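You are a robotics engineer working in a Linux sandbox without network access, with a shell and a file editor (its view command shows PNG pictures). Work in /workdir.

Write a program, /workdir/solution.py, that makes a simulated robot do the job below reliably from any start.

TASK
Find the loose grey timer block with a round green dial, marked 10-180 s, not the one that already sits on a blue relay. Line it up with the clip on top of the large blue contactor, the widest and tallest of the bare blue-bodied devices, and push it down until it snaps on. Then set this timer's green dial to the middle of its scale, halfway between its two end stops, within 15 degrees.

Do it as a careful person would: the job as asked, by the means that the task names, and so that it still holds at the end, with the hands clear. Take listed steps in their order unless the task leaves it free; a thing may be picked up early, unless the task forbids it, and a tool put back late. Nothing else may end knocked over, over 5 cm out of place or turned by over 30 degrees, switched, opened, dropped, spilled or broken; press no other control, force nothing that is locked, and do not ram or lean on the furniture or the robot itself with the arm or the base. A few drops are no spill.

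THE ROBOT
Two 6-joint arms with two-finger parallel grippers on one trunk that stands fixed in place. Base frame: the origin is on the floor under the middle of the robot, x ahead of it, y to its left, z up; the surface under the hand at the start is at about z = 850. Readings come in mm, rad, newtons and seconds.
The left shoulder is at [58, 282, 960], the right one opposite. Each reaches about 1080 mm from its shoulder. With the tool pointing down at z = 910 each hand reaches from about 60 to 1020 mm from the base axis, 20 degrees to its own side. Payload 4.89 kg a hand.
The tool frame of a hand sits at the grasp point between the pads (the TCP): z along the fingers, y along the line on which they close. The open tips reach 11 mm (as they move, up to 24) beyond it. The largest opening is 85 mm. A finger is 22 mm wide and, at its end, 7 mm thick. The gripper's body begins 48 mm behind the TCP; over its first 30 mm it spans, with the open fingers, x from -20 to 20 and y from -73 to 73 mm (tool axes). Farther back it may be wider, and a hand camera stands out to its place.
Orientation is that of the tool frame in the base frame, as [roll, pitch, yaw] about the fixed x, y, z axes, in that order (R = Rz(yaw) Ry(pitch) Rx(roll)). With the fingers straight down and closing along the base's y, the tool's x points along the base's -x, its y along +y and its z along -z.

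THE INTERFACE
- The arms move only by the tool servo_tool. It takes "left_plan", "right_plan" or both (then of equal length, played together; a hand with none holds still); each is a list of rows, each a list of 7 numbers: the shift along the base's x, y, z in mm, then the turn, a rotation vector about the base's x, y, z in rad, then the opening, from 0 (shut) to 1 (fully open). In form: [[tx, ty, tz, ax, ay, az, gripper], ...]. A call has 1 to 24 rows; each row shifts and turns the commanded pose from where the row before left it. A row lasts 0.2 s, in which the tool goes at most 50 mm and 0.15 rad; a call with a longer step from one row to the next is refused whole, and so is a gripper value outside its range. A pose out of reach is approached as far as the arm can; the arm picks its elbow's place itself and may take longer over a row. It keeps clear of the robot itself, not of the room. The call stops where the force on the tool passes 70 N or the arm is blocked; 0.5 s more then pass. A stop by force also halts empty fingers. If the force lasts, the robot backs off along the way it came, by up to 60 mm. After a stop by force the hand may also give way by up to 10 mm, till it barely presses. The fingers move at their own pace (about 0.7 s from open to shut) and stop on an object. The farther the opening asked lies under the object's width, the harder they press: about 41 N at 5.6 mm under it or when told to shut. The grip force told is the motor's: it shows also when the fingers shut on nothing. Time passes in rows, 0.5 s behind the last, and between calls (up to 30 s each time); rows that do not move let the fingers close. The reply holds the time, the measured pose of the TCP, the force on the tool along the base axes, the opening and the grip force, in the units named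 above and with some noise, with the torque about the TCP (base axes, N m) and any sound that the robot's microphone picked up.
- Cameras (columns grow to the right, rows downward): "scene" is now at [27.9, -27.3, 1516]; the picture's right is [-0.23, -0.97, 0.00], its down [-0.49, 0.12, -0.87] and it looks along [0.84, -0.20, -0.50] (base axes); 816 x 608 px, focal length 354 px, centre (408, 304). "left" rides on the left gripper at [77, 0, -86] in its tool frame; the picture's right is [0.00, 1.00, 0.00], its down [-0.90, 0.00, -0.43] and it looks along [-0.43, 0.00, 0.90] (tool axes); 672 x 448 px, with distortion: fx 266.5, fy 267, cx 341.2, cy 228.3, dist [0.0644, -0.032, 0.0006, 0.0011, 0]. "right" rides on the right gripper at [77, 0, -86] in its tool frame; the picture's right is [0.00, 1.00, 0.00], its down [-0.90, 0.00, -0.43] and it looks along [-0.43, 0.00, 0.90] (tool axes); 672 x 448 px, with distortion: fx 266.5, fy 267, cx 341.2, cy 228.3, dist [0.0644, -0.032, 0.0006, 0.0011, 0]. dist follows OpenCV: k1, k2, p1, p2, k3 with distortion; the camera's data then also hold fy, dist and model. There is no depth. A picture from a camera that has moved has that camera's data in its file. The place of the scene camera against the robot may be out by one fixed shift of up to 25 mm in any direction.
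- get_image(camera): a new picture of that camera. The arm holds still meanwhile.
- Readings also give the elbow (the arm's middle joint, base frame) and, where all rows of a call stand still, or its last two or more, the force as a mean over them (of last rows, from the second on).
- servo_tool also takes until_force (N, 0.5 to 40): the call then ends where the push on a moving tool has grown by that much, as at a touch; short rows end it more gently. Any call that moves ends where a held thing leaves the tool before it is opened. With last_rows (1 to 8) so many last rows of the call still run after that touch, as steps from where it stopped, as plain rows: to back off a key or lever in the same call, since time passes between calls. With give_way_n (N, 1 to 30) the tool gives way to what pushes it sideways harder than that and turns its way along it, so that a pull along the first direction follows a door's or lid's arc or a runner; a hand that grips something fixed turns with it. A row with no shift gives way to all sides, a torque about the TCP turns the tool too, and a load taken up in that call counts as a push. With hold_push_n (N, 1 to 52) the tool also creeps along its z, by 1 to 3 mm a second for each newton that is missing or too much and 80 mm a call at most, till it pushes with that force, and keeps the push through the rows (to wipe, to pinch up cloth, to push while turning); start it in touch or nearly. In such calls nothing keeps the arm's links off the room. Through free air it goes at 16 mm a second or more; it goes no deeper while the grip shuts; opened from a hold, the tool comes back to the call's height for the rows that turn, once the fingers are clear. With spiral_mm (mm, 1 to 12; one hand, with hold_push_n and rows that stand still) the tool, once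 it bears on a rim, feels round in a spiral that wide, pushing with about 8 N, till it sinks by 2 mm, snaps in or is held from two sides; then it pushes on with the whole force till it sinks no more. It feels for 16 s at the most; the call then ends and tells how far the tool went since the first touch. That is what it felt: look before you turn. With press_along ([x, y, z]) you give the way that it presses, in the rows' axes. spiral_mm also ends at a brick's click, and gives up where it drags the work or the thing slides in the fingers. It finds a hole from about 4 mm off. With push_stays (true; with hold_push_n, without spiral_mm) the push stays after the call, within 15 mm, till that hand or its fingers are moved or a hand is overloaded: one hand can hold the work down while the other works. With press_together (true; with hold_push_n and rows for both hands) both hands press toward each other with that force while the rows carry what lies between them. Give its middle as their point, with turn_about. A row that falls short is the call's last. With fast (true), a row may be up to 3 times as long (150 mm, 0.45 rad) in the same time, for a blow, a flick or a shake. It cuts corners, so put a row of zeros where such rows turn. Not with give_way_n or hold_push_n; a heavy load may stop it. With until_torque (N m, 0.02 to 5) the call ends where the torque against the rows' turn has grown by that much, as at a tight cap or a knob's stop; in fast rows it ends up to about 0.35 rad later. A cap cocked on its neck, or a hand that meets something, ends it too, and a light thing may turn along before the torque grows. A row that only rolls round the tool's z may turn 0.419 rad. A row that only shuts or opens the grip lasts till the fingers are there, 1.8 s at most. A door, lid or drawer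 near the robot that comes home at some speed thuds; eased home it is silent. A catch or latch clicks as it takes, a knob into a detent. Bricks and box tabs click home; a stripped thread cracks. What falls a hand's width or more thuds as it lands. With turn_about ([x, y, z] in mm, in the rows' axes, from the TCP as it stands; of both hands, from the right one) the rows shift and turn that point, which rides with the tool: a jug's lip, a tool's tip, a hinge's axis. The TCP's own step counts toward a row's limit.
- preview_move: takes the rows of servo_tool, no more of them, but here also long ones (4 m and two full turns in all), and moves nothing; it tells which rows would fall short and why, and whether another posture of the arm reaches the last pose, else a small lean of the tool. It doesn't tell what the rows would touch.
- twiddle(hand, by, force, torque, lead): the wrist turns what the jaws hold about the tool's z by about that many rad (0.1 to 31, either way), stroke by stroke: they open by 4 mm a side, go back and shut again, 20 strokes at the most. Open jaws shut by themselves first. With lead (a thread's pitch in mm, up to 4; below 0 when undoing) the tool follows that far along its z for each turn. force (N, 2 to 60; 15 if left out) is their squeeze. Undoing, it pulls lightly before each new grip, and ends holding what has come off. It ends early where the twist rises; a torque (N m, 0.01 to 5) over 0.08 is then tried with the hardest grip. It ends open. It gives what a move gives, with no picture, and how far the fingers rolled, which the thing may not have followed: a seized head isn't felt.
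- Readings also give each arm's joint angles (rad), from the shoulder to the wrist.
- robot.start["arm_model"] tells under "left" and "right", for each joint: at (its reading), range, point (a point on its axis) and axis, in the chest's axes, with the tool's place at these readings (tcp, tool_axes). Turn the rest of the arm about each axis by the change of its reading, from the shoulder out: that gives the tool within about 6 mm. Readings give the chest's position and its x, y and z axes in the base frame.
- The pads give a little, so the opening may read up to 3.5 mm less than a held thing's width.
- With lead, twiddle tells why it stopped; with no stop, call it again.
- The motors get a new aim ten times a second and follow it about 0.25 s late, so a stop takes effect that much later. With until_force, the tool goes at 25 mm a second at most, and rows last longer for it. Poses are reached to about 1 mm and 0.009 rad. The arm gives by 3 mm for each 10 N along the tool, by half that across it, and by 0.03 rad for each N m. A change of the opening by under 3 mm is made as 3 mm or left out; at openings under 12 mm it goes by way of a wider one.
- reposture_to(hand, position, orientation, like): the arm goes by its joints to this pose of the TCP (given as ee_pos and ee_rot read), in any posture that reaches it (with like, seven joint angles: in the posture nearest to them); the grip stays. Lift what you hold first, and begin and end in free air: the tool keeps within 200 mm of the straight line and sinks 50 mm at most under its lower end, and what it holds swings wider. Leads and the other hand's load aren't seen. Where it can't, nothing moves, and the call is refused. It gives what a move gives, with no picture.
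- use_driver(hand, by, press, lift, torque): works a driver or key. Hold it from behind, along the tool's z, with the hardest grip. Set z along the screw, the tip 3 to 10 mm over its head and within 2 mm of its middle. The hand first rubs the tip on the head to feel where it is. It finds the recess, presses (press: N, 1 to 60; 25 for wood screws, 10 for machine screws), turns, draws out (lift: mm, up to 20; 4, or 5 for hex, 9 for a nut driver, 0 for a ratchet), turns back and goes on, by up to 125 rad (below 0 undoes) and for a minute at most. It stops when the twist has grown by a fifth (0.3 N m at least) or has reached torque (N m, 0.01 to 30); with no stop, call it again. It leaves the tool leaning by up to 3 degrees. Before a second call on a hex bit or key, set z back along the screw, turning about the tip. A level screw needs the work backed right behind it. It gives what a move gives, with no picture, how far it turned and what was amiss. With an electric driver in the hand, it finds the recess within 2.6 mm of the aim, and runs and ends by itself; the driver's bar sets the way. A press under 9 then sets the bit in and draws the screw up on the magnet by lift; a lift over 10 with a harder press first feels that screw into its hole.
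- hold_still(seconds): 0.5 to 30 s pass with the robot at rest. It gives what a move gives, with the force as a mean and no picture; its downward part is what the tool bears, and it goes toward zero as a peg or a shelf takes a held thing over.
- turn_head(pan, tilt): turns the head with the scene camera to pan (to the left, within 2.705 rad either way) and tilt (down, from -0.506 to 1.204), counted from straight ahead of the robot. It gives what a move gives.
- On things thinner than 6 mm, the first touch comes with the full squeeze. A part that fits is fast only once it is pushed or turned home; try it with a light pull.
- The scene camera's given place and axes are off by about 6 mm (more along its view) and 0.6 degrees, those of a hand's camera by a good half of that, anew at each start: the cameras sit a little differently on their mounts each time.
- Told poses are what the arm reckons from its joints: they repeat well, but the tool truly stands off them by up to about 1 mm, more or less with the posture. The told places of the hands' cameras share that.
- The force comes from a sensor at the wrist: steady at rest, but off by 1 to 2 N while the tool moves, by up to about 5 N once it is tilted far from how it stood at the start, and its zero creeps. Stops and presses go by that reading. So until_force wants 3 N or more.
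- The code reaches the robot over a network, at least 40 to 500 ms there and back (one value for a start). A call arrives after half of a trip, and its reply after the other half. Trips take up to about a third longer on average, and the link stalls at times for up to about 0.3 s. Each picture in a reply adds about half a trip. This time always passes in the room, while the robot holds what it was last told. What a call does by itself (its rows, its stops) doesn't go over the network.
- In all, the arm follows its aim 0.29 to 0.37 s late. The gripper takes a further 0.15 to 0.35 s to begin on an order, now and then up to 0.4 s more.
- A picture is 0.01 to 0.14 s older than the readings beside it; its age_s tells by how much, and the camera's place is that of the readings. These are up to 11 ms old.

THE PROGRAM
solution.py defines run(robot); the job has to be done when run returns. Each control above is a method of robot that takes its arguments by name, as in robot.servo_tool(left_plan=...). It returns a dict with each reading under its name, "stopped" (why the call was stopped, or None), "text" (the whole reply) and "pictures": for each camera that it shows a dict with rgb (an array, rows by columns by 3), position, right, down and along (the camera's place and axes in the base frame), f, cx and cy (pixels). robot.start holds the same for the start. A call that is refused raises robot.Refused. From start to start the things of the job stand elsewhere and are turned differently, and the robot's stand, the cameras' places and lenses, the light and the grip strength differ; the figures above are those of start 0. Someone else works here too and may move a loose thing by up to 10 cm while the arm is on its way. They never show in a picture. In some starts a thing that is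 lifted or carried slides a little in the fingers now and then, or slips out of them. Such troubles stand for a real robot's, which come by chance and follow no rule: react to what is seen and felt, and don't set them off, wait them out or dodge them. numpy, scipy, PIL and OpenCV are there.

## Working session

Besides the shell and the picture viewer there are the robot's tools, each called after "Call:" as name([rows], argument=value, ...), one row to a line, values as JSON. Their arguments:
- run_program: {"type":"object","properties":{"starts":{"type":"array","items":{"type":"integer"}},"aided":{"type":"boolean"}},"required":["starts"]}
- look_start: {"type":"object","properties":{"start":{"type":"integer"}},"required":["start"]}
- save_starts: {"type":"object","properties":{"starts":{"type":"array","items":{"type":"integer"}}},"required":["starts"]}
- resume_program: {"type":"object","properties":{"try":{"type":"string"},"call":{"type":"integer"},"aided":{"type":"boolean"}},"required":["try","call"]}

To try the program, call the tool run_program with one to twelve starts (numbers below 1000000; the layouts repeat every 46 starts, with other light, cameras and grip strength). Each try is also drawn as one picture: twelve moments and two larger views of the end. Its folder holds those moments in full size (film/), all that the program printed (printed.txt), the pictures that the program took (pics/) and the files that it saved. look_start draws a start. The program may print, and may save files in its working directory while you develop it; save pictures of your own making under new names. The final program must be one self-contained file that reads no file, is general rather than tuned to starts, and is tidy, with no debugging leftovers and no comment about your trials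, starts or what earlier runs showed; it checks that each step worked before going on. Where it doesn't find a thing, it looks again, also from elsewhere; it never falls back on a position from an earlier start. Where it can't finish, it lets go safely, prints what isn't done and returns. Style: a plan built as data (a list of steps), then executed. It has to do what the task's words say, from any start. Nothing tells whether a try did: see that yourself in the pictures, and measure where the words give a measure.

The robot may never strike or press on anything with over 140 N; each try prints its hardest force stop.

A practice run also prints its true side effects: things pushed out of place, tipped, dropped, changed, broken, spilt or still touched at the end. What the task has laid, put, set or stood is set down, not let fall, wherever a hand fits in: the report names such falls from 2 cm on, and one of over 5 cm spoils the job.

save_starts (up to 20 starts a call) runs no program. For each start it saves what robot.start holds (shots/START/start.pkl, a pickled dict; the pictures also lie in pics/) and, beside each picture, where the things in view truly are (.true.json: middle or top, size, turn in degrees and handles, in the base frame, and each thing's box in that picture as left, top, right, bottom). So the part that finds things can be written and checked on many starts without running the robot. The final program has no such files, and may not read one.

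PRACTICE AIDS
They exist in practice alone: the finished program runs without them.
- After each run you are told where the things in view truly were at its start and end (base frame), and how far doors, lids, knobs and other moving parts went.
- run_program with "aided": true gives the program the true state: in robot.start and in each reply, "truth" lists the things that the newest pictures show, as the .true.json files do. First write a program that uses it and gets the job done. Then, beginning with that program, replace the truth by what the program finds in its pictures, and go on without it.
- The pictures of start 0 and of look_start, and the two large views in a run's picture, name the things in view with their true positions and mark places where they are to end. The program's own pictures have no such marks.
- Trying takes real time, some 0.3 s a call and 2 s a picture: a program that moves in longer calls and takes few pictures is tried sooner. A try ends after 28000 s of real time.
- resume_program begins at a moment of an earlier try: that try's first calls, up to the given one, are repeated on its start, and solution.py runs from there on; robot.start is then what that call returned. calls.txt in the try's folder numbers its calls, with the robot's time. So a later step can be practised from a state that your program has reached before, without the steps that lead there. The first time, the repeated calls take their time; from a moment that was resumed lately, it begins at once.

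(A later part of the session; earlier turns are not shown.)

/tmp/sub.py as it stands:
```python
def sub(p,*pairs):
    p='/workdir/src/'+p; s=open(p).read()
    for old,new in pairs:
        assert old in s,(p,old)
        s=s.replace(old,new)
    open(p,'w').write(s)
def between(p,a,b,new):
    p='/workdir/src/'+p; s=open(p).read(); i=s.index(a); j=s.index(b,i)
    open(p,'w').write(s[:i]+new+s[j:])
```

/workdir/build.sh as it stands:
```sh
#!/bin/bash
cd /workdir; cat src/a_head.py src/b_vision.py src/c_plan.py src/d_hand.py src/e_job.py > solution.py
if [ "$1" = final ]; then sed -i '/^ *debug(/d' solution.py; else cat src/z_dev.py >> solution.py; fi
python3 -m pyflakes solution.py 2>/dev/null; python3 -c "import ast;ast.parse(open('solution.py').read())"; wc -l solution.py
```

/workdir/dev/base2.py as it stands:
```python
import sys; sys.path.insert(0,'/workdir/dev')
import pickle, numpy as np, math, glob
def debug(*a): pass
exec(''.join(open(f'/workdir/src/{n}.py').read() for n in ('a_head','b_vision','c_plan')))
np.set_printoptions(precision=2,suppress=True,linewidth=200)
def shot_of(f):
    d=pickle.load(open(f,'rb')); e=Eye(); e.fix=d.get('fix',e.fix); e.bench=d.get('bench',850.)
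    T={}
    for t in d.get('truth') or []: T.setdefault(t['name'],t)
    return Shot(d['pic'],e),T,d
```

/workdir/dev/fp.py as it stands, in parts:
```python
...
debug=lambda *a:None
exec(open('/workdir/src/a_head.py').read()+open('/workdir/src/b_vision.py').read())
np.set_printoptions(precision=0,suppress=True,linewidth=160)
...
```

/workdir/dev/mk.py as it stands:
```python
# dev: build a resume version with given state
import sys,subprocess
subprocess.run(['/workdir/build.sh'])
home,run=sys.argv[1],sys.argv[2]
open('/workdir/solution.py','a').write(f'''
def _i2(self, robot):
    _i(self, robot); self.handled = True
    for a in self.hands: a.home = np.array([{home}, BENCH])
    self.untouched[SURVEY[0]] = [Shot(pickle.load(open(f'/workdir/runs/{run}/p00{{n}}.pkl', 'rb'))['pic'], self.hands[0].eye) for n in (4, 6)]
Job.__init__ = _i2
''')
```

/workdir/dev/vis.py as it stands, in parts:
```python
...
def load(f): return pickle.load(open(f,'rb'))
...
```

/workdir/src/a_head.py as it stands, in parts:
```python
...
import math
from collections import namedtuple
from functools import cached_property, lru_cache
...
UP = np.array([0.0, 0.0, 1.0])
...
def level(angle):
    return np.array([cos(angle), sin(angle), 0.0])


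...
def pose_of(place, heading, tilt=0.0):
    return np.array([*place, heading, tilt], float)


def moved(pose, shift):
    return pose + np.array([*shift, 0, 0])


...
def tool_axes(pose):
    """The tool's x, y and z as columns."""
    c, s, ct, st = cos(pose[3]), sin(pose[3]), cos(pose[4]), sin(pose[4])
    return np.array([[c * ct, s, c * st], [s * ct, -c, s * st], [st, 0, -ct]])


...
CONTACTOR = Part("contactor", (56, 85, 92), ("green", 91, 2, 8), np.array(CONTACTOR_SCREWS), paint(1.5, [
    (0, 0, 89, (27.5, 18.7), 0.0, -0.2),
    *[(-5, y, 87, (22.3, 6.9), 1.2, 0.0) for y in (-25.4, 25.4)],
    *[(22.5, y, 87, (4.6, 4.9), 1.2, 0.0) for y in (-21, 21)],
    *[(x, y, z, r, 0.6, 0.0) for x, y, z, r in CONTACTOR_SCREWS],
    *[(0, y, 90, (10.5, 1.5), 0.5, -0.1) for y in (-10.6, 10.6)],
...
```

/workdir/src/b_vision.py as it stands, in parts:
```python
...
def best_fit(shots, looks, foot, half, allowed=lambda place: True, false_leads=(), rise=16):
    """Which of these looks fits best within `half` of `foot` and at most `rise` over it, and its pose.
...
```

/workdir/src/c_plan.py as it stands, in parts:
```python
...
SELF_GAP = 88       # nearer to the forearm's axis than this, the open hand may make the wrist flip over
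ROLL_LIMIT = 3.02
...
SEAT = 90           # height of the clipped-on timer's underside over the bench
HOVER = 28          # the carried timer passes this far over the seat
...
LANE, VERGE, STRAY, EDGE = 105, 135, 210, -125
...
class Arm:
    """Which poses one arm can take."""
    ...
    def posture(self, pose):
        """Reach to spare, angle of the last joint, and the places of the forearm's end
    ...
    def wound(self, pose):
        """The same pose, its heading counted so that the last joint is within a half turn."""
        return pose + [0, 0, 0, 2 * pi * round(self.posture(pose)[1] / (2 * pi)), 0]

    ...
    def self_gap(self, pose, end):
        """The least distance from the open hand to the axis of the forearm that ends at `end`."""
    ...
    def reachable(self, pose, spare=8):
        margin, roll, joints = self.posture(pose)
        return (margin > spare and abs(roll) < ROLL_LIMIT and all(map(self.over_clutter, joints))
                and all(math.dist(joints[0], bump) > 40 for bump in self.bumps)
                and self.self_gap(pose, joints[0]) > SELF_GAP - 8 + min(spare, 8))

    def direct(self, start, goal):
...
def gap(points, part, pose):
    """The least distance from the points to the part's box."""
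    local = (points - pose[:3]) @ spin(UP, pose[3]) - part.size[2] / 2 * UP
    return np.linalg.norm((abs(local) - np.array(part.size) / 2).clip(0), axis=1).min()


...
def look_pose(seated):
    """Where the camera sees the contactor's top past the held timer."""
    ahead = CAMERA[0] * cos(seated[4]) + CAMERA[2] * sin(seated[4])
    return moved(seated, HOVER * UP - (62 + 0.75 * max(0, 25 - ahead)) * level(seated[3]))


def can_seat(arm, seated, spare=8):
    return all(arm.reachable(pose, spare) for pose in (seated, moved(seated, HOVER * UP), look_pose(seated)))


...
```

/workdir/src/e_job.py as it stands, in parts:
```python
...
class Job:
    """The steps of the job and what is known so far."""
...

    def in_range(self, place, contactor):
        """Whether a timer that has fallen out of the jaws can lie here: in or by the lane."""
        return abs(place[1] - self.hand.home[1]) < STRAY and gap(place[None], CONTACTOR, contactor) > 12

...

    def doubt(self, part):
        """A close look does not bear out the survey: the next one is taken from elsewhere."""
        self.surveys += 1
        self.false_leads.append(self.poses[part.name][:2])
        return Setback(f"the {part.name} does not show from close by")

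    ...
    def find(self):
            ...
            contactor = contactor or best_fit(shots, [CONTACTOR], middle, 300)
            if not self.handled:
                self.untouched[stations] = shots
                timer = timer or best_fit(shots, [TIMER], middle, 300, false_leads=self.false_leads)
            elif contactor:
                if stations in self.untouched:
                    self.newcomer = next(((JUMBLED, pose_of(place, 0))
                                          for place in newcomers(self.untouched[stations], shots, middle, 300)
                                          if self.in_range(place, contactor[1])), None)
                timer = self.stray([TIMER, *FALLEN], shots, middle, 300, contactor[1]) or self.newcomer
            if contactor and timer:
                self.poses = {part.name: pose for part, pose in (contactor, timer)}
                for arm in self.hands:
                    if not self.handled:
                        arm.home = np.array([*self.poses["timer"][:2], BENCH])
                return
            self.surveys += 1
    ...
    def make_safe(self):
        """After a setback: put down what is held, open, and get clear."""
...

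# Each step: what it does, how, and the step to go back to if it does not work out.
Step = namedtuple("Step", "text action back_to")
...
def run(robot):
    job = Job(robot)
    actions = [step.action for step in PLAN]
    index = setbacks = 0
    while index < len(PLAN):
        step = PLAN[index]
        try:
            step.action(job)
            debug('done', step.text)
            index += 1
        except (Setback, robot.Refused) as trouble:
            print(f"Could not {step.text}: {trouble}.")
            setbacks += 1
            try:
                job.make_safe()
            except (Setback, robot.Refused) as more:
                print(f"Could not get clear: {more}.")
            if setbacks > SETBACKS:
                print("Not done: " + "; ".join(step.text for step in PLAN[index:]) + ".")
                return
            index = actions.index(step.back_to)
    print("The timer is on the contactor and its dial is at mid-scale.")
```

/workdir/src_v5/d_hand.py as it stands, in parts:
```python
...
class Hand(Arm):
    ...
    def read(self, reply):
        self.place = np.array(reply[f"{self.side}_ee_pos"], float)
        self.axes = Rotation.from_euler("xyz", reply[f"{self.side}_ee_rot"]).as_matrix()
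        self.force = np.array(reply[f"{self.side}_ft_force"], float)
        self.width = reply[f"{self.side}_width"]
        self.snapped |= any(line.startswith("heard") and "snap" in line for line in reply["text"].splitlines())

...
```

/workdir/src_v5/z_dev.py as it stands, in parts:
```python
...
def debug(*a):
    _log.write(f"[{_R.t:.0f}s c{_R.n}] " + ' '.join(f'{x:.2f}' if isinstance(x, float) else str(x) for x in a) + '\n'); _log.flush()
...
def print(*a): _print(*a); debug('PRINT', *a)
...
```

Call:
resume_program(try="034_start163", call=98, aided=true)

```text
start 163: the program ran to its end; ended at 1051 s after 415 calls; force stops 0; side effects: air timer tipped; air timer on the floor; picture: runs/036_start163/film.png
truly, at the start (base frame, mm): large contactor middle [1019.0, -159.0, 896.0], turned 0.0 degrees; 10-180 s delay dial middle [880.0, -120.0, 903.0], turned to -90.0 degrees (shut -135.0, open 135.0); level timer mode dial middle [799.0, 138.0, 915.0], turned to -0.0 degrees (shut -135.0, open 135.0); level timer range dial middle [812.0, 139.0, 915.0], turned to -0.0 degrees (shut -135.0, open 135.0); level timer time dial middle [825.0, 139.0, 917.0], turned to -0.0 degrees (shut -135.0, open 135.0); time relay middle [823.0, 92.0, 890.0], turned -90.0 degrees; time relay middle [824.0, 69.0, 890.0], turned -90.0 degrees; phase monitor middle [823.0, 113.0, 890.0], turned -90.0 degrees; level timer middle [815.0, 136.0, 882.0], turned -88.0 degrees; push-button contact block middle [798.0, 21.0, 863.0], turned -87.0 degrees
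truly, at the end (base frame, mm): large contactor middle [1019.0, -159.0, 896.0], turned 0.0 degrees; 10-180 s delay dial middle [-642.0, -915.0, 22.0], turned to -89.7 degrees (shut -135.0, open 135.0); starter start button middle [870.0, 20.0, 926.0], slid to 0.0 (shut 0.0, open 4.0); current dial middle [869.0, 50.0, 926.0], turned to 0.0 degrees (shut -135.0, open 135.0); starter stop button middle [869.0, 36.0, 922.0], slid to 4.0 (shut 0.0, open 4.0); time relay middle [824.0, 69.0, 890.0], turned -90.0 degrees; level timer mode dial middle [799.0, 138.0, 915.0], turned to -0.0 degrees (shut -135.0, open 135.0); level timer range dial middle [812.0, 139.0, 915.0], turned to -0.0 degrees (shut -135.0, open 135.0); level timer time dial middle [825.0, 139.0, 917.0], turned to -0.0 degrees (shut -135.0, open 135.0); time relay middle [823.0, 92.0, 890.0], turned -90.0 degrees; motor starter middle [869.0, 34.0, 887.0], turned -89.0 degrees; phase monitor middle [823.0, 113.0, 890.0], turned -90.0 degrees; push-button contact block middle [798.0, 21.0, 863.0], turned -87.0 degrees; level timer middle [815.0, 136.0, 882.0], turned -88.0 degrees; float switch lead middle [844.0, 165.0, 899.0]; contact carrier middle [964.0, 118.0, 924.0], slid to -0.0 (shut 0.0, open 4.0)
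truly, parts that move: 10-180 s delay dial turns from -135 (shut) to 135 (open) degrees: -90 at the start, -90 to -89.7 on the way, -89.7 at the end; level timer mode dial turns from -135 (shut) to 135 (open) degrees: -0 at the start, -0 to -0 on the way, -0 at the end; level timer range dial turns from -135 (shut) to 135 (open) degrees: -0 at the start, -0 to -0 on the way, -0 at the end; level timer time dial turns from -135 (shut) to 135 (open) degrees: -0 at the start, -0 to -0 on the way, -0 at the end; contact block catch turns from 0 (shut) to 16 (open) degrees: -0 at the start, -0 to -0 on the way, -0 at the end; contact block catch turns from 0 (shut) to 16 (open) degrees: -0 at the start, -0 to -0 on the way, -0 at the end; timer release catch turns from 0 (shut) to 16 (open) degrees: -0 at the start, -0 to -0 on the way, -0 at the end; starter start button slides from 0 (shut) to 4 (open) mm: 0 at the start, 0 to 0 on the way, 0 at the end
Could not stand the timer up if it has fallen: stopped in row 7 (right hand): the held thing left the tool; the commanded pose is now the measured one.
Could not find the timer and the contactor: the timer or the contactor is not in sight.
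Could not find the timer and the contactor: the timer or the contactor is not in sight.
Could not stand the timer up if it has fallen: the timer is not in the jaws.
Could not find the timer and the contactor: the timer or the contactor is not in sight.
Could not find the timer and the contactor: the timer or the contactor is not in sight.
Could not find the timer and the contactor: the timer or the contactor is not in sight.
Could not find the timer and the contactor: the timer or the contactor is not in sight.
Could not find the timer and the contactor: the timer or the contactor is not in sight.
Could not find the timer and the contactor: the timer or the contactor is not in sight.
Could not find the timer and the contactor: the timer or the contactor is not in sight.
Could not find the timer and the contactor: the timer or the contactor is not in sight.
Could not find the timer and the contactor: the timer or the contactor is not in sight.
Could not stand the timer up if it has fallen: the timer does not show from close by.
Could not find the timer and the contactor: the timer or the contactor is not in sight.
Could not find the timer and the contactor: the timer or the contactor is not in sight.
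Could not stand the timer up if it has fallen: the timer does not show from close by.
Could not find the timer and the contactor: the timer or the contactor is not in sight.
Could not find the timer and the contactor: the timer or the contactor is not in sight.
Could not find the timer and the contactor: the timer or the contactor is not in sight.
Could not find the timer and the contactor: the timer or the contactor is not in sight.
Not done: find the timer and the contactor; stand the timer up if it has fallen; measure both from close by; bring them within one arm's reach; pick up the timer; snap it onto the contactor; set the dial to mid-scale; take the hands away.
```

```bash
cd /workdir && cut -c1-200 runs/036_start163/log.txt | head -50; echo; grep -n "" runs/035_start163/log.txt | cut -c1-200 | sed -n 19,34p
```

```text
[184s c2]   truth pneum [882, -249, 883] y70 t129 large [1019, -159, 896] y0 t0  dial -90 catch -0
[186s c4]   truth large [1019, -159, 896] y0 t0  dial -90
[186s c4] done find the timer and the contactor
[196s c7]   truth pneum [882, -249, 883] y70 t129 large [1019, -159, 896] y0 t0  dial -90 catch -0
[203s c11]  see timer NONE
[203s c11] fallen ('right', array([ 887.9, -256.7,  877.4]), array([55., -5.]), array([ 835. , -120. ,  877.4]), array([20., -5.]))
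[225s c19] short 18.63
[228s c20] fallen grip 49.60
[236s c23] STOP stopped in row 7 (right hand): the held thing left the tool; the commanded pose is now the [ 834.6 -119.9  941.5]
[236s c23] PRINT Could not stand the timer up if it has fallen: stopped in row 7 (right hand): the held thing left the tool; the commanded pose is now the measured one.
[238s c24] heard: thud, thud, thud, thud
[255s c31]   truth large [1019, -159, 896] y0 t0  dial -89.7
[282s c45] PRINT Could not find the timer and the contactor: the timer or the contactor is not in sight.
[320s c64] PRINT Could not find the timer and the contactor: the timer or the contactor is not in sight.
[333s c71] done find the timer and the contactor
[352s c78]  see timer NONE
[352s c78]  see timer NONE
[352s c78] fallen ('right', array([ 792. , -315.5,  877.4]), array([90.,  5.]), array([ 867.3, -114.1,  877.4]), array([65.,  5.]))
[368s c83] short 0.00
[371s c84] fallen grip 3.10
[371s c84] PRINT Could not stand the timer up if it has fallen: the timer is not in the jaws.
[419s c106] PRINT Could not find the timer and the contactor: the timer or the contactor is not in sight.
[457s c125] PRINT Could not find the timer and the contactor: the timer or the contactor is not in sight.
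[495s c144] PRINT Could not find the timer and the contactor: the timer or the contactor is not in sight.
[532s c163] PRINT Could not find the timer and the contactor: the timer or the contactor is not in sight.
[572s c182] PRINT Could not find the timer and the contactor: the timer or the contactor is not in sight.
[609s c201] PRINT Could not find the timer and the contactor: the timer or the contactor is not in sight.
[649s c220] PRINT Could not find the timer and the contactor: the timer or the contactor is not in sight.
[687s c239] PRINT Could not find the timer and the contactor: the timer or the contactor is not in sight.
[723s c258] PRINT Could not find the timer and the contactor: the timer or the contactor is not in sight.
[734s c265] done find the timer and the contactor
[750s c272]  see timer NONE
[750s c272]  see timer NONE
[750s c272] PRINT Could not stand the timer up if it has fallen: the timer does not show from close by.
[788s c291] PRINT Could not find the timer and the contactor: the timer or the contactor is not in sight.
[827s c310] PRINT Could not find the timer and the contactor: the timer or the contactor is not in sight.
[864s c329] done find the timer and the contactor
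[879s c336]  see timer NONE
[879s c336]  see timer NONE
[879s c336] PRINT Could not stand the timer up if it has fallen: the timer does not show from close by.
[916s c355] PRINT Could not find the timer and the contactor: the timer or the contactor is not in sight.
[959s c374] PRINT Could not find the timer and the contactor: the timer or the contactor is not in sight.
[999s c393] PRINT Could not find the timer and the contactor: the timer or the contactor is not in sight.
[1041s c412] PRINT Could not find the timer and the contactor: the timer or the contactor is not in sight.
[1050s c415] PRINT Not done: find the timer and the contactor; stand the timer up if it has fallen; measure both from close by; bring them within one arm's reach; pick up the timer; snap it onto the c

19:[140s c78]  took 50.10 [-33.5  -0.1  37.8]
20:[149s c84]   truth pneum [877, -121, 875] y-35 t0 large [1019, -159, 896] y0 t0  dial -90 catch -0
21:[149s c84]  see timer [ 876.3 -122.1  849.5] y-35.0 off 0.3
22:[149s c84]  plan seat right tilt 35 325>360
23:[156s c86] done bring them within one arm's reach
24:[166s c90]  see timer [ 876.9 -121.4  850. ] y-35.1 off 0.9
25:[174s c93]  took 50.10 [-28.6  -1.   44.4]
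26:[177s c95]   truth pneum [877, -122, 992] y-36 t0 large [1019, -159, 896] y0 t0  dial -90 catch -0
27:[177s c95] held cost 0.39 5 -0.11 0.10
28:[177s c95] done pick up the timer
29:[177s c95] PRINT Could not snap it onto the contactor: the clip is out of this grasp's reach.
30:[185s c98] STOP stopped in row 16 (right hand): the held thing left the tool; the commanded pose is now th [ 874.1 -122.3  923.7]
31:[193s c104]   truth pneum [912, -122, 875] y0 t0 large [1019, -159, 896] y0 t0  dial -90 catch -0
32:[195s c106]   truth pneum [912, -122, 875] y0 t0 large [1019, -159, 896] y0 t0  dial -90
33:[195s c106] done find the timer and the contactor
34:[205s c109]   truth pneum [912, -122, 875] y0 t0 large [1019, -159, 896] y0 t0  dial -90 catch -0
```

```bash
cd /workdir && cat > /tmp/a.py <<'E'
exec(open('/workdir/dev/base2.py').read())
st=pickle.load(open(glob.glob('shots/*/start.pkl')[0],'rb'))
print([j['range'] for j in st['arm_model']['right']['joints']] if 'joints' in st['arm_model']['right'] else st['arm_model']['right'])
arm=Arm('right'); arm.home=np.array([880,-120,850.])
c=pose_of([1018.8,-157.7,850],0)
for dh in (-1.5,-1,0,1,1.5):
  for place in ([-27.6,0.2,45],[-28.6,-1,44.4]):
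    pose=pose_of([0,0,0],radians(360+dh),radians(35)); seated=moved(pose,c[:3]+SEAT*UP-tool_axes(pose)@place)
    print(dh,[ (round(arm.posture(p)[0],1),round(arm.posture(p)[1],3),round(arm.self_gap(p,arm.posture(p)[2][0]))) for p in (seated,moved(seated,HOVER*UP),look_pose(seated))],can_seat(arm,seated,3))
E
python3 /tmp/a.py | cut -c1-600; grep -h "out of this grasp" runs/*/log.txt | wc -l;  grep -l "out of this grasp" runs/*/log.txt
```

```text
{'at': [0.05847, -0.10838, 0.0, 1.73032, 1.62298, 1.56888, 0.06144], 'range': [[-2.96706, 2.96706], [-1.65806, 1.95477], [0.0, 0.0], [0.03491, 2.86234], [-1.15192, 4.76475], [-2.96706, 2.96706], [-3.05433, 3.05433]], 'point': [[60.0, -420.0, 0.0], [51.9, -282.2, 0.0], [51.9, -282.2, 0.0], [13.7, -415.7, 422.5], [404.5, -392.8, 402.4], [397.1, -266.0, 402.4], [497.0, -260.0, 302.5]], 'axis': [[0.0, 0.0, 1.0], [-0.0585, 0.9983, 0.0], [0.0, 0.0, 0.0], [-0.0585, 0.9983, 0.0], [0.0585, -0.9983, 0.0], [-0.9983, -0.0585, -0.0009], [0.0008, 0.002, -1.0]], 'slides': [False, False, False, False, False, 
-1.5 [(31.2, np.float64(-2.99), 153), (24.5, np.float64(-2.99), 153), (89.1, np.float64(-2.976), 153)] True
-1.5 [(30.5, np.float64(-2.991), 153), (23.8, np.float64(-2.991), 153), (88.4, np.float64(-2.978), 153)] True
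-1 [(31.6, np.float64(-2.998), 153), (24.9, np.float64(-2.998), 153), (89.7, np.float64(-2.985), 153)] True
-1 [(30.8, np.float64(-3.0), 154), (24.2, np.float64(-3.0), 154), (89.0, np.float64(-2.987), 153)] True
0 [(32.3, np.float64(-3.015), 154), (25.6, np.float64(-3.015), 154), (90.9, np.float64(-3.004), 154)] True
0 [(31.5, np.float64(-3.016), 154), (24.9, np.float64(-3.016), 154), (90.2, np.float64(-3.005), 154)] True
1 [(33.0, np.float64(-3.032), 155), (26.3, np.float64(-3.032), 155), (92.0, np.float64(-3.022), 155)] False
1 [(32.2, np.float64(-3.033), 155), (25.5, np.float64(-3.033), 155), (91.2, np.float64(-3.023), 155)] False
1.5 [(33.3, np.float64(-3.04), 155), (26.6, np.float64(-3.04), 155), (92.5, np.float64(-3.031), 155)] False
1.5 [(32.5, np.float64(-3.041), 155), (25.8, np.float64(-3.041), 155), (91.7, np.float64(-3.032), 155)] False
4
runs/015_start5/log.txt
runs/025_start33/log.txt
runs/033_start6/log.txt
runs/035_start163/log.txt
```

```bash
cd /workdir && cat > /tmp/a.py <<'E'
exec(open('/workdir/dev/base2.py').read())
E=[]
for f in sorted(glob.glob('runs/03[0-6]*/p*.pkl'))[::3]+sorted(glob.glob('runs/00*/p*.pkl'))[::2]:
    try: L=pickle.load(open(f,'rb'))['last']
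    except Exception: continue
    for side in ('left','right'):
        q=L.get(side+'_joint angles')
        if q is None or abs(q[6])<2.8: continue
        ax=Rotation.from_euler('xyz',L[side+'_ee_rot']).as_matrix(); h=math.atan2(ax[0,1],-ax[1,1])
        p=pose_of(L[side+'_ee_pos'],h,math.atan2(ax[:,2]@level(h),-ax[2,2])); a=Arm(side)
        E.append((abs(q[6]),abs(a.posture(a.wound(p))[1])-abs(q[6])))
E=np.array(E); print(len(E),np.sort(E[:,0])[-8:].round(3).tolist(),np.percentile(E[:,1],[0,5,50,95,100]).round(4).tolist())
E
python3 /tmp/a.py; grep -B3 "out of this grasp" runs/025_start33/log.txt runs/033_start6/log.txt | cut -c1-190
```

```text
118 [3.018, 3.018, 3.019, 3.019, 3.019, 3.021, 3.021, 3.023] [-0.0034, -0.0024, 0.0001, 0.0025, 0.0047]
runs/025_start33/log.txt-[132s c78]   truth pneum [917, 92, 965] y-168 t48 large [946, 27, 896] y-2 t0  dial -90 catch -0
runs/025_start33/log.txt-[132s c78] held cost 16.67 5 1.16 -1.31
runs/025_start33/log.txt-[132s c78]  see contactor [945.9  27.8 850.3] y-1.9 off 27.5
runs/025_start33/log.txt:[132s c78] PRINT Could not snap it onto the contactor: the clip is out of this grasp's reach.
--
runs/033_start6/log.txt-[1814s c763]   truth pneum [778, -23, 977] y178 t24 large [886, 84, 896] y6 t0  dial -135 catch -0
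runs/033_start6/log.txt-[1814s c763] held cost 10.58 4 -12.19 24.31
runs/033_start6/log.txt-[1816s c764] done pick up the timer
runs/033_start6/log.txt:[1816s c764] PRINT Could not snap it onto the contactor: the clip is out of this grasp's reach.
```

```bash
cd /workdir && python3 - <<'E'
exec(open('/tmp/sub.py').read())
sub('c_plan.py',
('''        margin, roll, joints = self.posture(pose)
        return (margin > spare and abs(roll) < ROLL_LIMIT and all(map(self.over_clutter, joints))
                and all(math.dist(joints[0], bump) > 40 for bump in self.bumps)
                and self.self_gap(pose, joints[0]) > SELF_GAP - 8 + min(spare, 8))
''','''        """Plans keep 8 mm of reach to spare; with less `spare`, the other limits give a little too."""
        margin, roll, joints = self.posture(pose)
        give = max(0, 8 - spare)
        return (margin > spare and abs(roll) < ROLL_LIMIT + give / 300 and all(map(self.over_clutter, joints))
                and all(math.dist(joints[0], bump) > 40 for bump in self.bumps)
                and self.self_gap(pose, joints[0]) > SELF_GAP - give)
'''))
between('e_job.py','    def in_range','    def doubt','''    def within(self, aside, place, contactor):
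        """Whether a place is clear of the contactor and no farther than this from the lane's middle."""
        return abs(place[1] - self.hand.home[1]) < aside and gap(place[None], CONTACTOR, contactor) > 12

    def stray(self, looks, shots, foot, half, contactor):
        """The look and pose of a timer that may have fallen: in the lane, or where something is new."""
        def allowed(place):
            new = self.newcomer and math.dist(place[:2], self.newcomer[1][:2]) < 50
            return self.within(STRAY if new else LANE, place, contactor)

        return best_fit(shots, looks, foot, half, allowed, self.false_leads, rise=35)

''')
sub('e_job.py',("if self.in_range(place, contactor[1])), None)","if self.within(STRAY, place, contactor[1])), None)"))
between('e_job.py','# Each step: what it does','    print("The timer is on','''# Each step: what it does, how, the step to go back to if it does not work out, and how often it may be tried so.
Step = namedtuple("Step", "text action back_to tries")
PLAN = [
    Step("find the timer and the contactor", Job.find, Job.find, 4),
    Step("stand the timer up if it has fallen", Job.stand_up, Job.find, 20),
    Step("measure both from close by", Job.measure, Job.find, 8),
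    Step("bring them within one arm's reach", Job.arrange, Job.find, 8),
    Step("pick up the timer", Job.pick_up, Job.find, 12),
    Step("snap it onto the contactor", Job.snap_on, Job.find, 12),
    Step("set the dial to mid-scale", Job.set_dial, Job.set_dial, 6),
    Step("take the hands away", Job.withdraw, Job.withdraw, 2),
]


def run(robot):
    job = Job(robot)
    actions = [step.action for step in PLAN]
    setbacks = Counter()
    index = 0
    while index < len(PLAN):
        step = PLAN[index]
        try:
            step.action(job)
            debug('done', step.text)
            index += 1
        except (Setback, robot.Refused) as trouble:
            print(f"Could not {step.text}: {trouble}.")
            try:
                job.make_safe()
            except (Setback, robot.Refused) as more:
                print(f"Could not get clear: {more}.")
            setbacks[step] += 1
            if setbacks[step] >= step.tries:
                print("Not done: " + "; ".join(step.text for step in PLAN[index:]) + ".")
                return
            index = actions.index(step.back_to)
''')
sub('a_head.py',("from collections import namedtuple","from collections import Counter, namedtuple"))
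E
grep -n "def find" -A32 src/e_job.py | head -60
```

```text
118:    def find(self):
119-        """The timer that stands on the bench itself, and the tallest bare contactor."""
120-        self.use(self.hands[0])
121-        hand = self.hand
122-        contactor = timer = None
123-        for _ in SURVEY:
124-            stations = SURVEY[self.surveys % len(SURVEY)]
125-            shots = []
126-            for station in stations:
127-                hand.opening = 85
128-                hand.fly(hand.raised(pose_of([*station, BENCH + 260], radians(-15), radians(35))))
129-                shots.append(hand.look())
130-            middle = np.array([*np.mean(stations, axis=0) + [130, 0], hand.eye.bench])
131-            contactor = contactor or best_fit(shots, [CONTACTOR], middle, 300)
132-            if not self.handled:
133-                self.untouched[stations] = shots
134-                timer = timer or best_fit(shots, [TIMER], middle, 300, false_leads=self.false_leads)
135-            elif contactor:
136-                if stations in self.untouched:
137-                    self.newcomer = next(((JUMBLED, pose_of(place, 0))
138-                                          for place in newcomers(self.untouched[stations], shots, middle, 300)
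139-                                          if self.within(STRAY, place, contactor[1])), None)
140-                timer = self.stray([TIMER, *FALLEN], shots, middle, 300, contactor[1]) or self.newcomer
141-            if contactor and timer:
142-                self.poses = {part.name: pose for part, pose in (contactor, timer)}
143-                for arm in self.hands:
144-                    if not self.handled:
145-                        arm.home = np.array([*self.poses["timer"][:2], BENCH])
146-                return
147-            self.surveys += 1
148-        raise Setback("the timer or the contactor is not in sight")
149-
150-    def stand_up(self):
```

```bash
cd /workdir && python3 dev/mk.py "780,-20" 020_start6; head -3 runs/031_start120/log.txt | cut -c1-150; grep -n "left the tool" -A3 runs/030_start120/log.txt | cut -c1-150; grep -n "left the tool" -A3 runs/025_start22/log.txt | cut -c1-150
```

```text
1556 solution.py
[155s c4]   truth pneum [787, -226, 886] y180 t79 large [883, 83, 896] y11 t0  dial -90 catch -0
[158s c6]   truth large [883, 83, 896] y11 t0  dial -90
[158s c6] done find the timer and the contactor
25:[141s c76] STOP stopped in row 12 (left hand): the held thing left the tool; the commanded pose is now the [ 781.3  -64.8 1001.7]
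26-[141s c76] heard: thud
27:[141s c76] PRINT Could not pick up the timer: stopped in row 12 (left hand): the held thing left the tool; the commanded pose is now the measured o
28-[154s c83]   truth pneum [787, -226, 886] y180 t79 large [883, 83, 896] y11 t0  dial -90 catch -0
29-[156s c85]   truth large [883, 83, 896] y11 t0  dial -90
30-[156s c85] done find the timer and the contactor
16:[103s c63] STOP stopped in row 5 (left hand): the held thing left the tool; the commanded pose is now the  [829.6 -16.5 949.5]
17:[103s c63] PRINT Could not pick up the timer: stopped in row 5 (left hand): the held thing left the tool; the commanded pose is now the measured on
18-[116s c70]   truth pneum [830, -40, 875] y-74 t0 large [963, -7, 896] y-31 t0  dial -90 catch -0
19-[118s c72] done find the timer and the contactor
20-[131s c75]  see timer [830.  -40.2 849.9] y105.6 off 0.8
--
29:[162s c92] STOP stopped in row 12 (left hand): the held thing left the tool; the commanded pose is now the [ 828.2  -34.9 1018.4]
30:[162s c92] PRINT Could not pick up the timer: stopped in row 12 (left hand): the held thing left the tool; the commanded pose is now the measured o
31-[175s c99]   truth pneum [930, -184, 877] y-140 t67 large [963, -7, 896] y-31 t0  dial -90 catch -0
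32-[176s c101]   truth large [963, -7, 896] y-31 t0  dial -90
33-[198s c107]   truth pneum [930, -184, 877] y-140 t67 large [963, -7, 896] y-31 t0  dial -90 catch -0
```

Call:
resume_program(try="020_start6", call=228, aided=true)

```text
start 6: the program ran to its end; ended at 787 s after 229 calls; force stops 0; side effects: none; picture: runs/037_start6/film.png
truly, at the start (base frame, mm): large contactor middle [886.0, 84.0, 896.0], turned 6.0 degrees; 10-180 s delay dial middle [780.0, -20.0, 903.0], turned to -90.0 degrees (shut -135.0, open 135.0); level timer mode dial middle [699.0, 239.0, 915.0], turned to -0.0 degrees (shut -135.0, open 135.0); level timer range dial middle [712.0, 239.0, 915.0], turned to -0.0 degrees (shut -135.0, open 135.0); level timer time dial middle [725.0, 240.0, 917.0], turned to -0.0 degrees (shut -135.0, open 135.0); contact block plunger middle [698.0, 383.0, 887.0], slid to -0.0 (shut 0.0, open 3.0); label flap middle [763.0, 357.0, 912.0], turned to -0.0 degrees (shut 0.0, open 100.0); float switch lead middle [744.0, 265.0, 899.0]; float switch middle [710.0, 293.0, 871.0], turned -112.0 degrees; level timer middle [715.0, 236.0, 882.0], turned -88.0 degrees; float middle [705.0, 296.0, 865.0], slid to 5.0 (shut 0.0, open 8.0); phase monitor middle [723.0, 213.0, 890.0], turned -90.0 degrees; auxiliary contact block middle [698.0, 396.0, 869.0], turned -91.0 degrees; contact block plunger middle [699.0, 436.0, 887.0], slid to -0.0 (shut 0.0, open 3.0); time relay middle [723.0, 192.0, 890.0], turned -90.0 degrees; contact block catch middle [678.0, 397.0, 858.0], turned to -0.0 degrees (shut 0.0, open 16.0)
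truly, at the end (base frame, mm): large contactor middle [886.0, 84.0, 896.0], turned 6.0 degrees; 10-180 s delay dial middle [886.0, 85.0, 993.0], turned to -0.1 degrees (shut -135.0, open 135.0); pneumatic timer middle [886.0, 85.0, 965.0], turned 6.0 degrees; timer release catch middle [888.0, 64.0, 959.0], turned to -0.0 degrees (shut 0.0, open 16.0); starter start button middle [770.0, 120.0, 926.0], slid to 0.0 (shut 0.0, open 4.0); contact carrier middle [864.0, 219.0, 924.0], slid to -0.0 (shut 0.0, open 4.0); power relay middle [975.0, 82.0, 863.0], turned -92.0 degrees; latching relay middle [963.0, 134.0, 861.0], turned -87.0 degrees; motor starter middle [769.0, 134.0, 887.0], turned -89.0 degrees; control relay middle [862.0, 219.0, 889.0], turned -89.0 degrees; time relay range dial middle [736.0, 198.0, 931.0], turned to 0.0 degrees (shut -135.0, open 135.0); time relay time dial middle [728.0, 198.0, 931.0], turned to 0.0 degrees (shut -135.0, open 135.0); four-pole contactor middle [971.0, 232.0, 896.0], turned -90.0 degrees; dimmer module middle [1033.0, 89.0, 862.0], turned -94.0 degrees; solid-state relay middle [1005.0, 180.0, 861.0], turned -89.0 degrees; time relay middle [724.0, 169.0, 890.0], turned -90.0 degrees
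truly, parts that move: 10-180 s delay dial turns from -135 (shut) to 135 (open) degrees: -90 at the start, -90.1 to -0.1 on the way, -0.1 at the end; level timer mode dial turns from -135 (shut) to 135 (open) degrees: -0 at the start, -0 to -0 on the way, -0 at the end; level timer range dial turns from -135 (shut) to 135 (open) degrees: -0 at the start, -0 to -0 on the way, -0 at the end; level timer time dial turns from -135 (shut) to 135 (open) degrees: -0 at the start, -0 to -0 on the way, -0 at the end; contact block plunger slides from 0 (shut) to 3 (open) mm: -0 at the start, -0 to -0 on the way, -0 at the end; label flap turns from 0 (shut) to 100 (open) degrees: -0 at the start, -0 to -0 on the way, -0 at the end; float slides from 0 (shut) to 8 (open) mm: 5 at the start, 5 to 5 on the way, 5 at the end; contact block catch turns from 0 (shut) to 16 (open) degrees: -0 at the start, -0 to -0 on the way, -0 at the end
Could not stand the timer up if it has fallen: something is in the way of the hand.
Could not stand the timer up if it has fallen: something is in the way of the hand.
Could not stand the timer up if it has fallen: stopped in row 15 (right hand): the held thing left the tool; the commanded pose is now the measured one.
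The timer is on the contactor and its dial is at mid-scale.
```

```bash
cd /workdir && grep -v " see " runs/037_start6/log.txt | cut -c1-170 | head -32; ./build.sh; cat dev/sum.py
```

```text
[409s c4]   truth pneum [795, -173, 888] y138 t12 large [886, 84, 896] y6 t0  dial -90.1 catch -0
[411s c6] done find the timer and the contactor
[423s c13]  plan seat left tilt 25 245>277
[423s c13] fallen ('right', array([ 797.2, -166.1,  877.4]), array([226.6,   5. ]), array([767.3, -14.1, 877.4]), array([335.,   5.]))
[432s c18] short 64.73
[432s c18] PRINT Could not stand the timer up if it has fallen: something is in the way of the hand.
[440s c23]   truth pneum [795, -173, 887] y138 t11 large [886, 84, 896] y6 t0  dial -90.1 catch -0
[442s c25] done find the timer and the contactor
[453s c32]  plan seat left tilt 25 245>277
[453s c32] fallen ('right', array([ 797.2, -166.4,  877.4]), array([140.,  -5.]), array([767.3, -14.1, 877.4]), array([335.,  -5.]))
[466s c37] short 64.93
[466s c37] PRINT Could not stand the timer up if it has fallen: something is in the way of the hand.
[479s c45] done find the timer and the contactor
[491s c52]  plan seat left tilt 25 245>277
[491s c52] fallen ('right', array([ 797.4, -166. ,  879. ]), array([ 91.6, -25. ]), array([767.3, -14.1, 879. ]), array([200., -25.]))
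[507s c58] short 15.86
[509s c59] fallen grip 66.80
[516s c61] STOP stopped in row 15 (right hand): the held thing left the tool; the commanded pose is now th [ 766.7  -14.4 1004.8]
[516s c61] heard: thud
[516s c61] PRINT Could not stand the timer up if it has fallen: stopped in row 15 (right hand): the held thing left the tool; the commanded pose is now the measured one.
[525s c66]   truth pneum [921, -189, 882] y9 t180 large [886, 84, 896] y6 t0  dial -90 catch -0
[528s c68]   truth large [886, 84, 896] y6 t0  dial -90 catch -0
[528s c68] done find the timer and the contactor
[536s c71]   truth pneum [921, -189, 882] y9 t180 large [886, 84, 896] y6 t0  dial -90 catch -0
[542s c75] fallen ('right', array([ 918.6, -186.4,  877.4]), array([99.9,  5. ]), array([767.3, -14.1, 877.4]), array([65.,  5.]))
[561s c82] short 0.00
[564s c83] fallen grip 43.00
[580s c93]   truth pneum [791, 32, 877] y-30 t67 large [886, 84, 896] y6 t0  dial -90 catch -0
[586s c97] fallen ('right', array([780.9,  19.5, 879. ]), array([238.9, -25. ]), array([780., -20., 892.]), array([360.,  50.]))
[598s c101] short 0.00
[601s c102] fallen grip 42.70
[616s c112]   truth pneum [796, -20, 875] y88 t0 large [886, 84, 896] y6 t0  dial -90 catch -0
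1556 solution.py
import sys,re,glob
for d in sorted(glob.glob(f'/workdir/runs/{sys.argv[1]}*')):
    print('==',d.split('/')[-1]); pat=sys.argv[2] if len(sys.argv)>2 else 'plan|PRINT|STOP|heard|push|held|calib|NONE'
    for l in open(d+'/log.txt'):
        if re.search(pat,l): print(re.sub(r' +',' ',l.rstrip())[:170])
```

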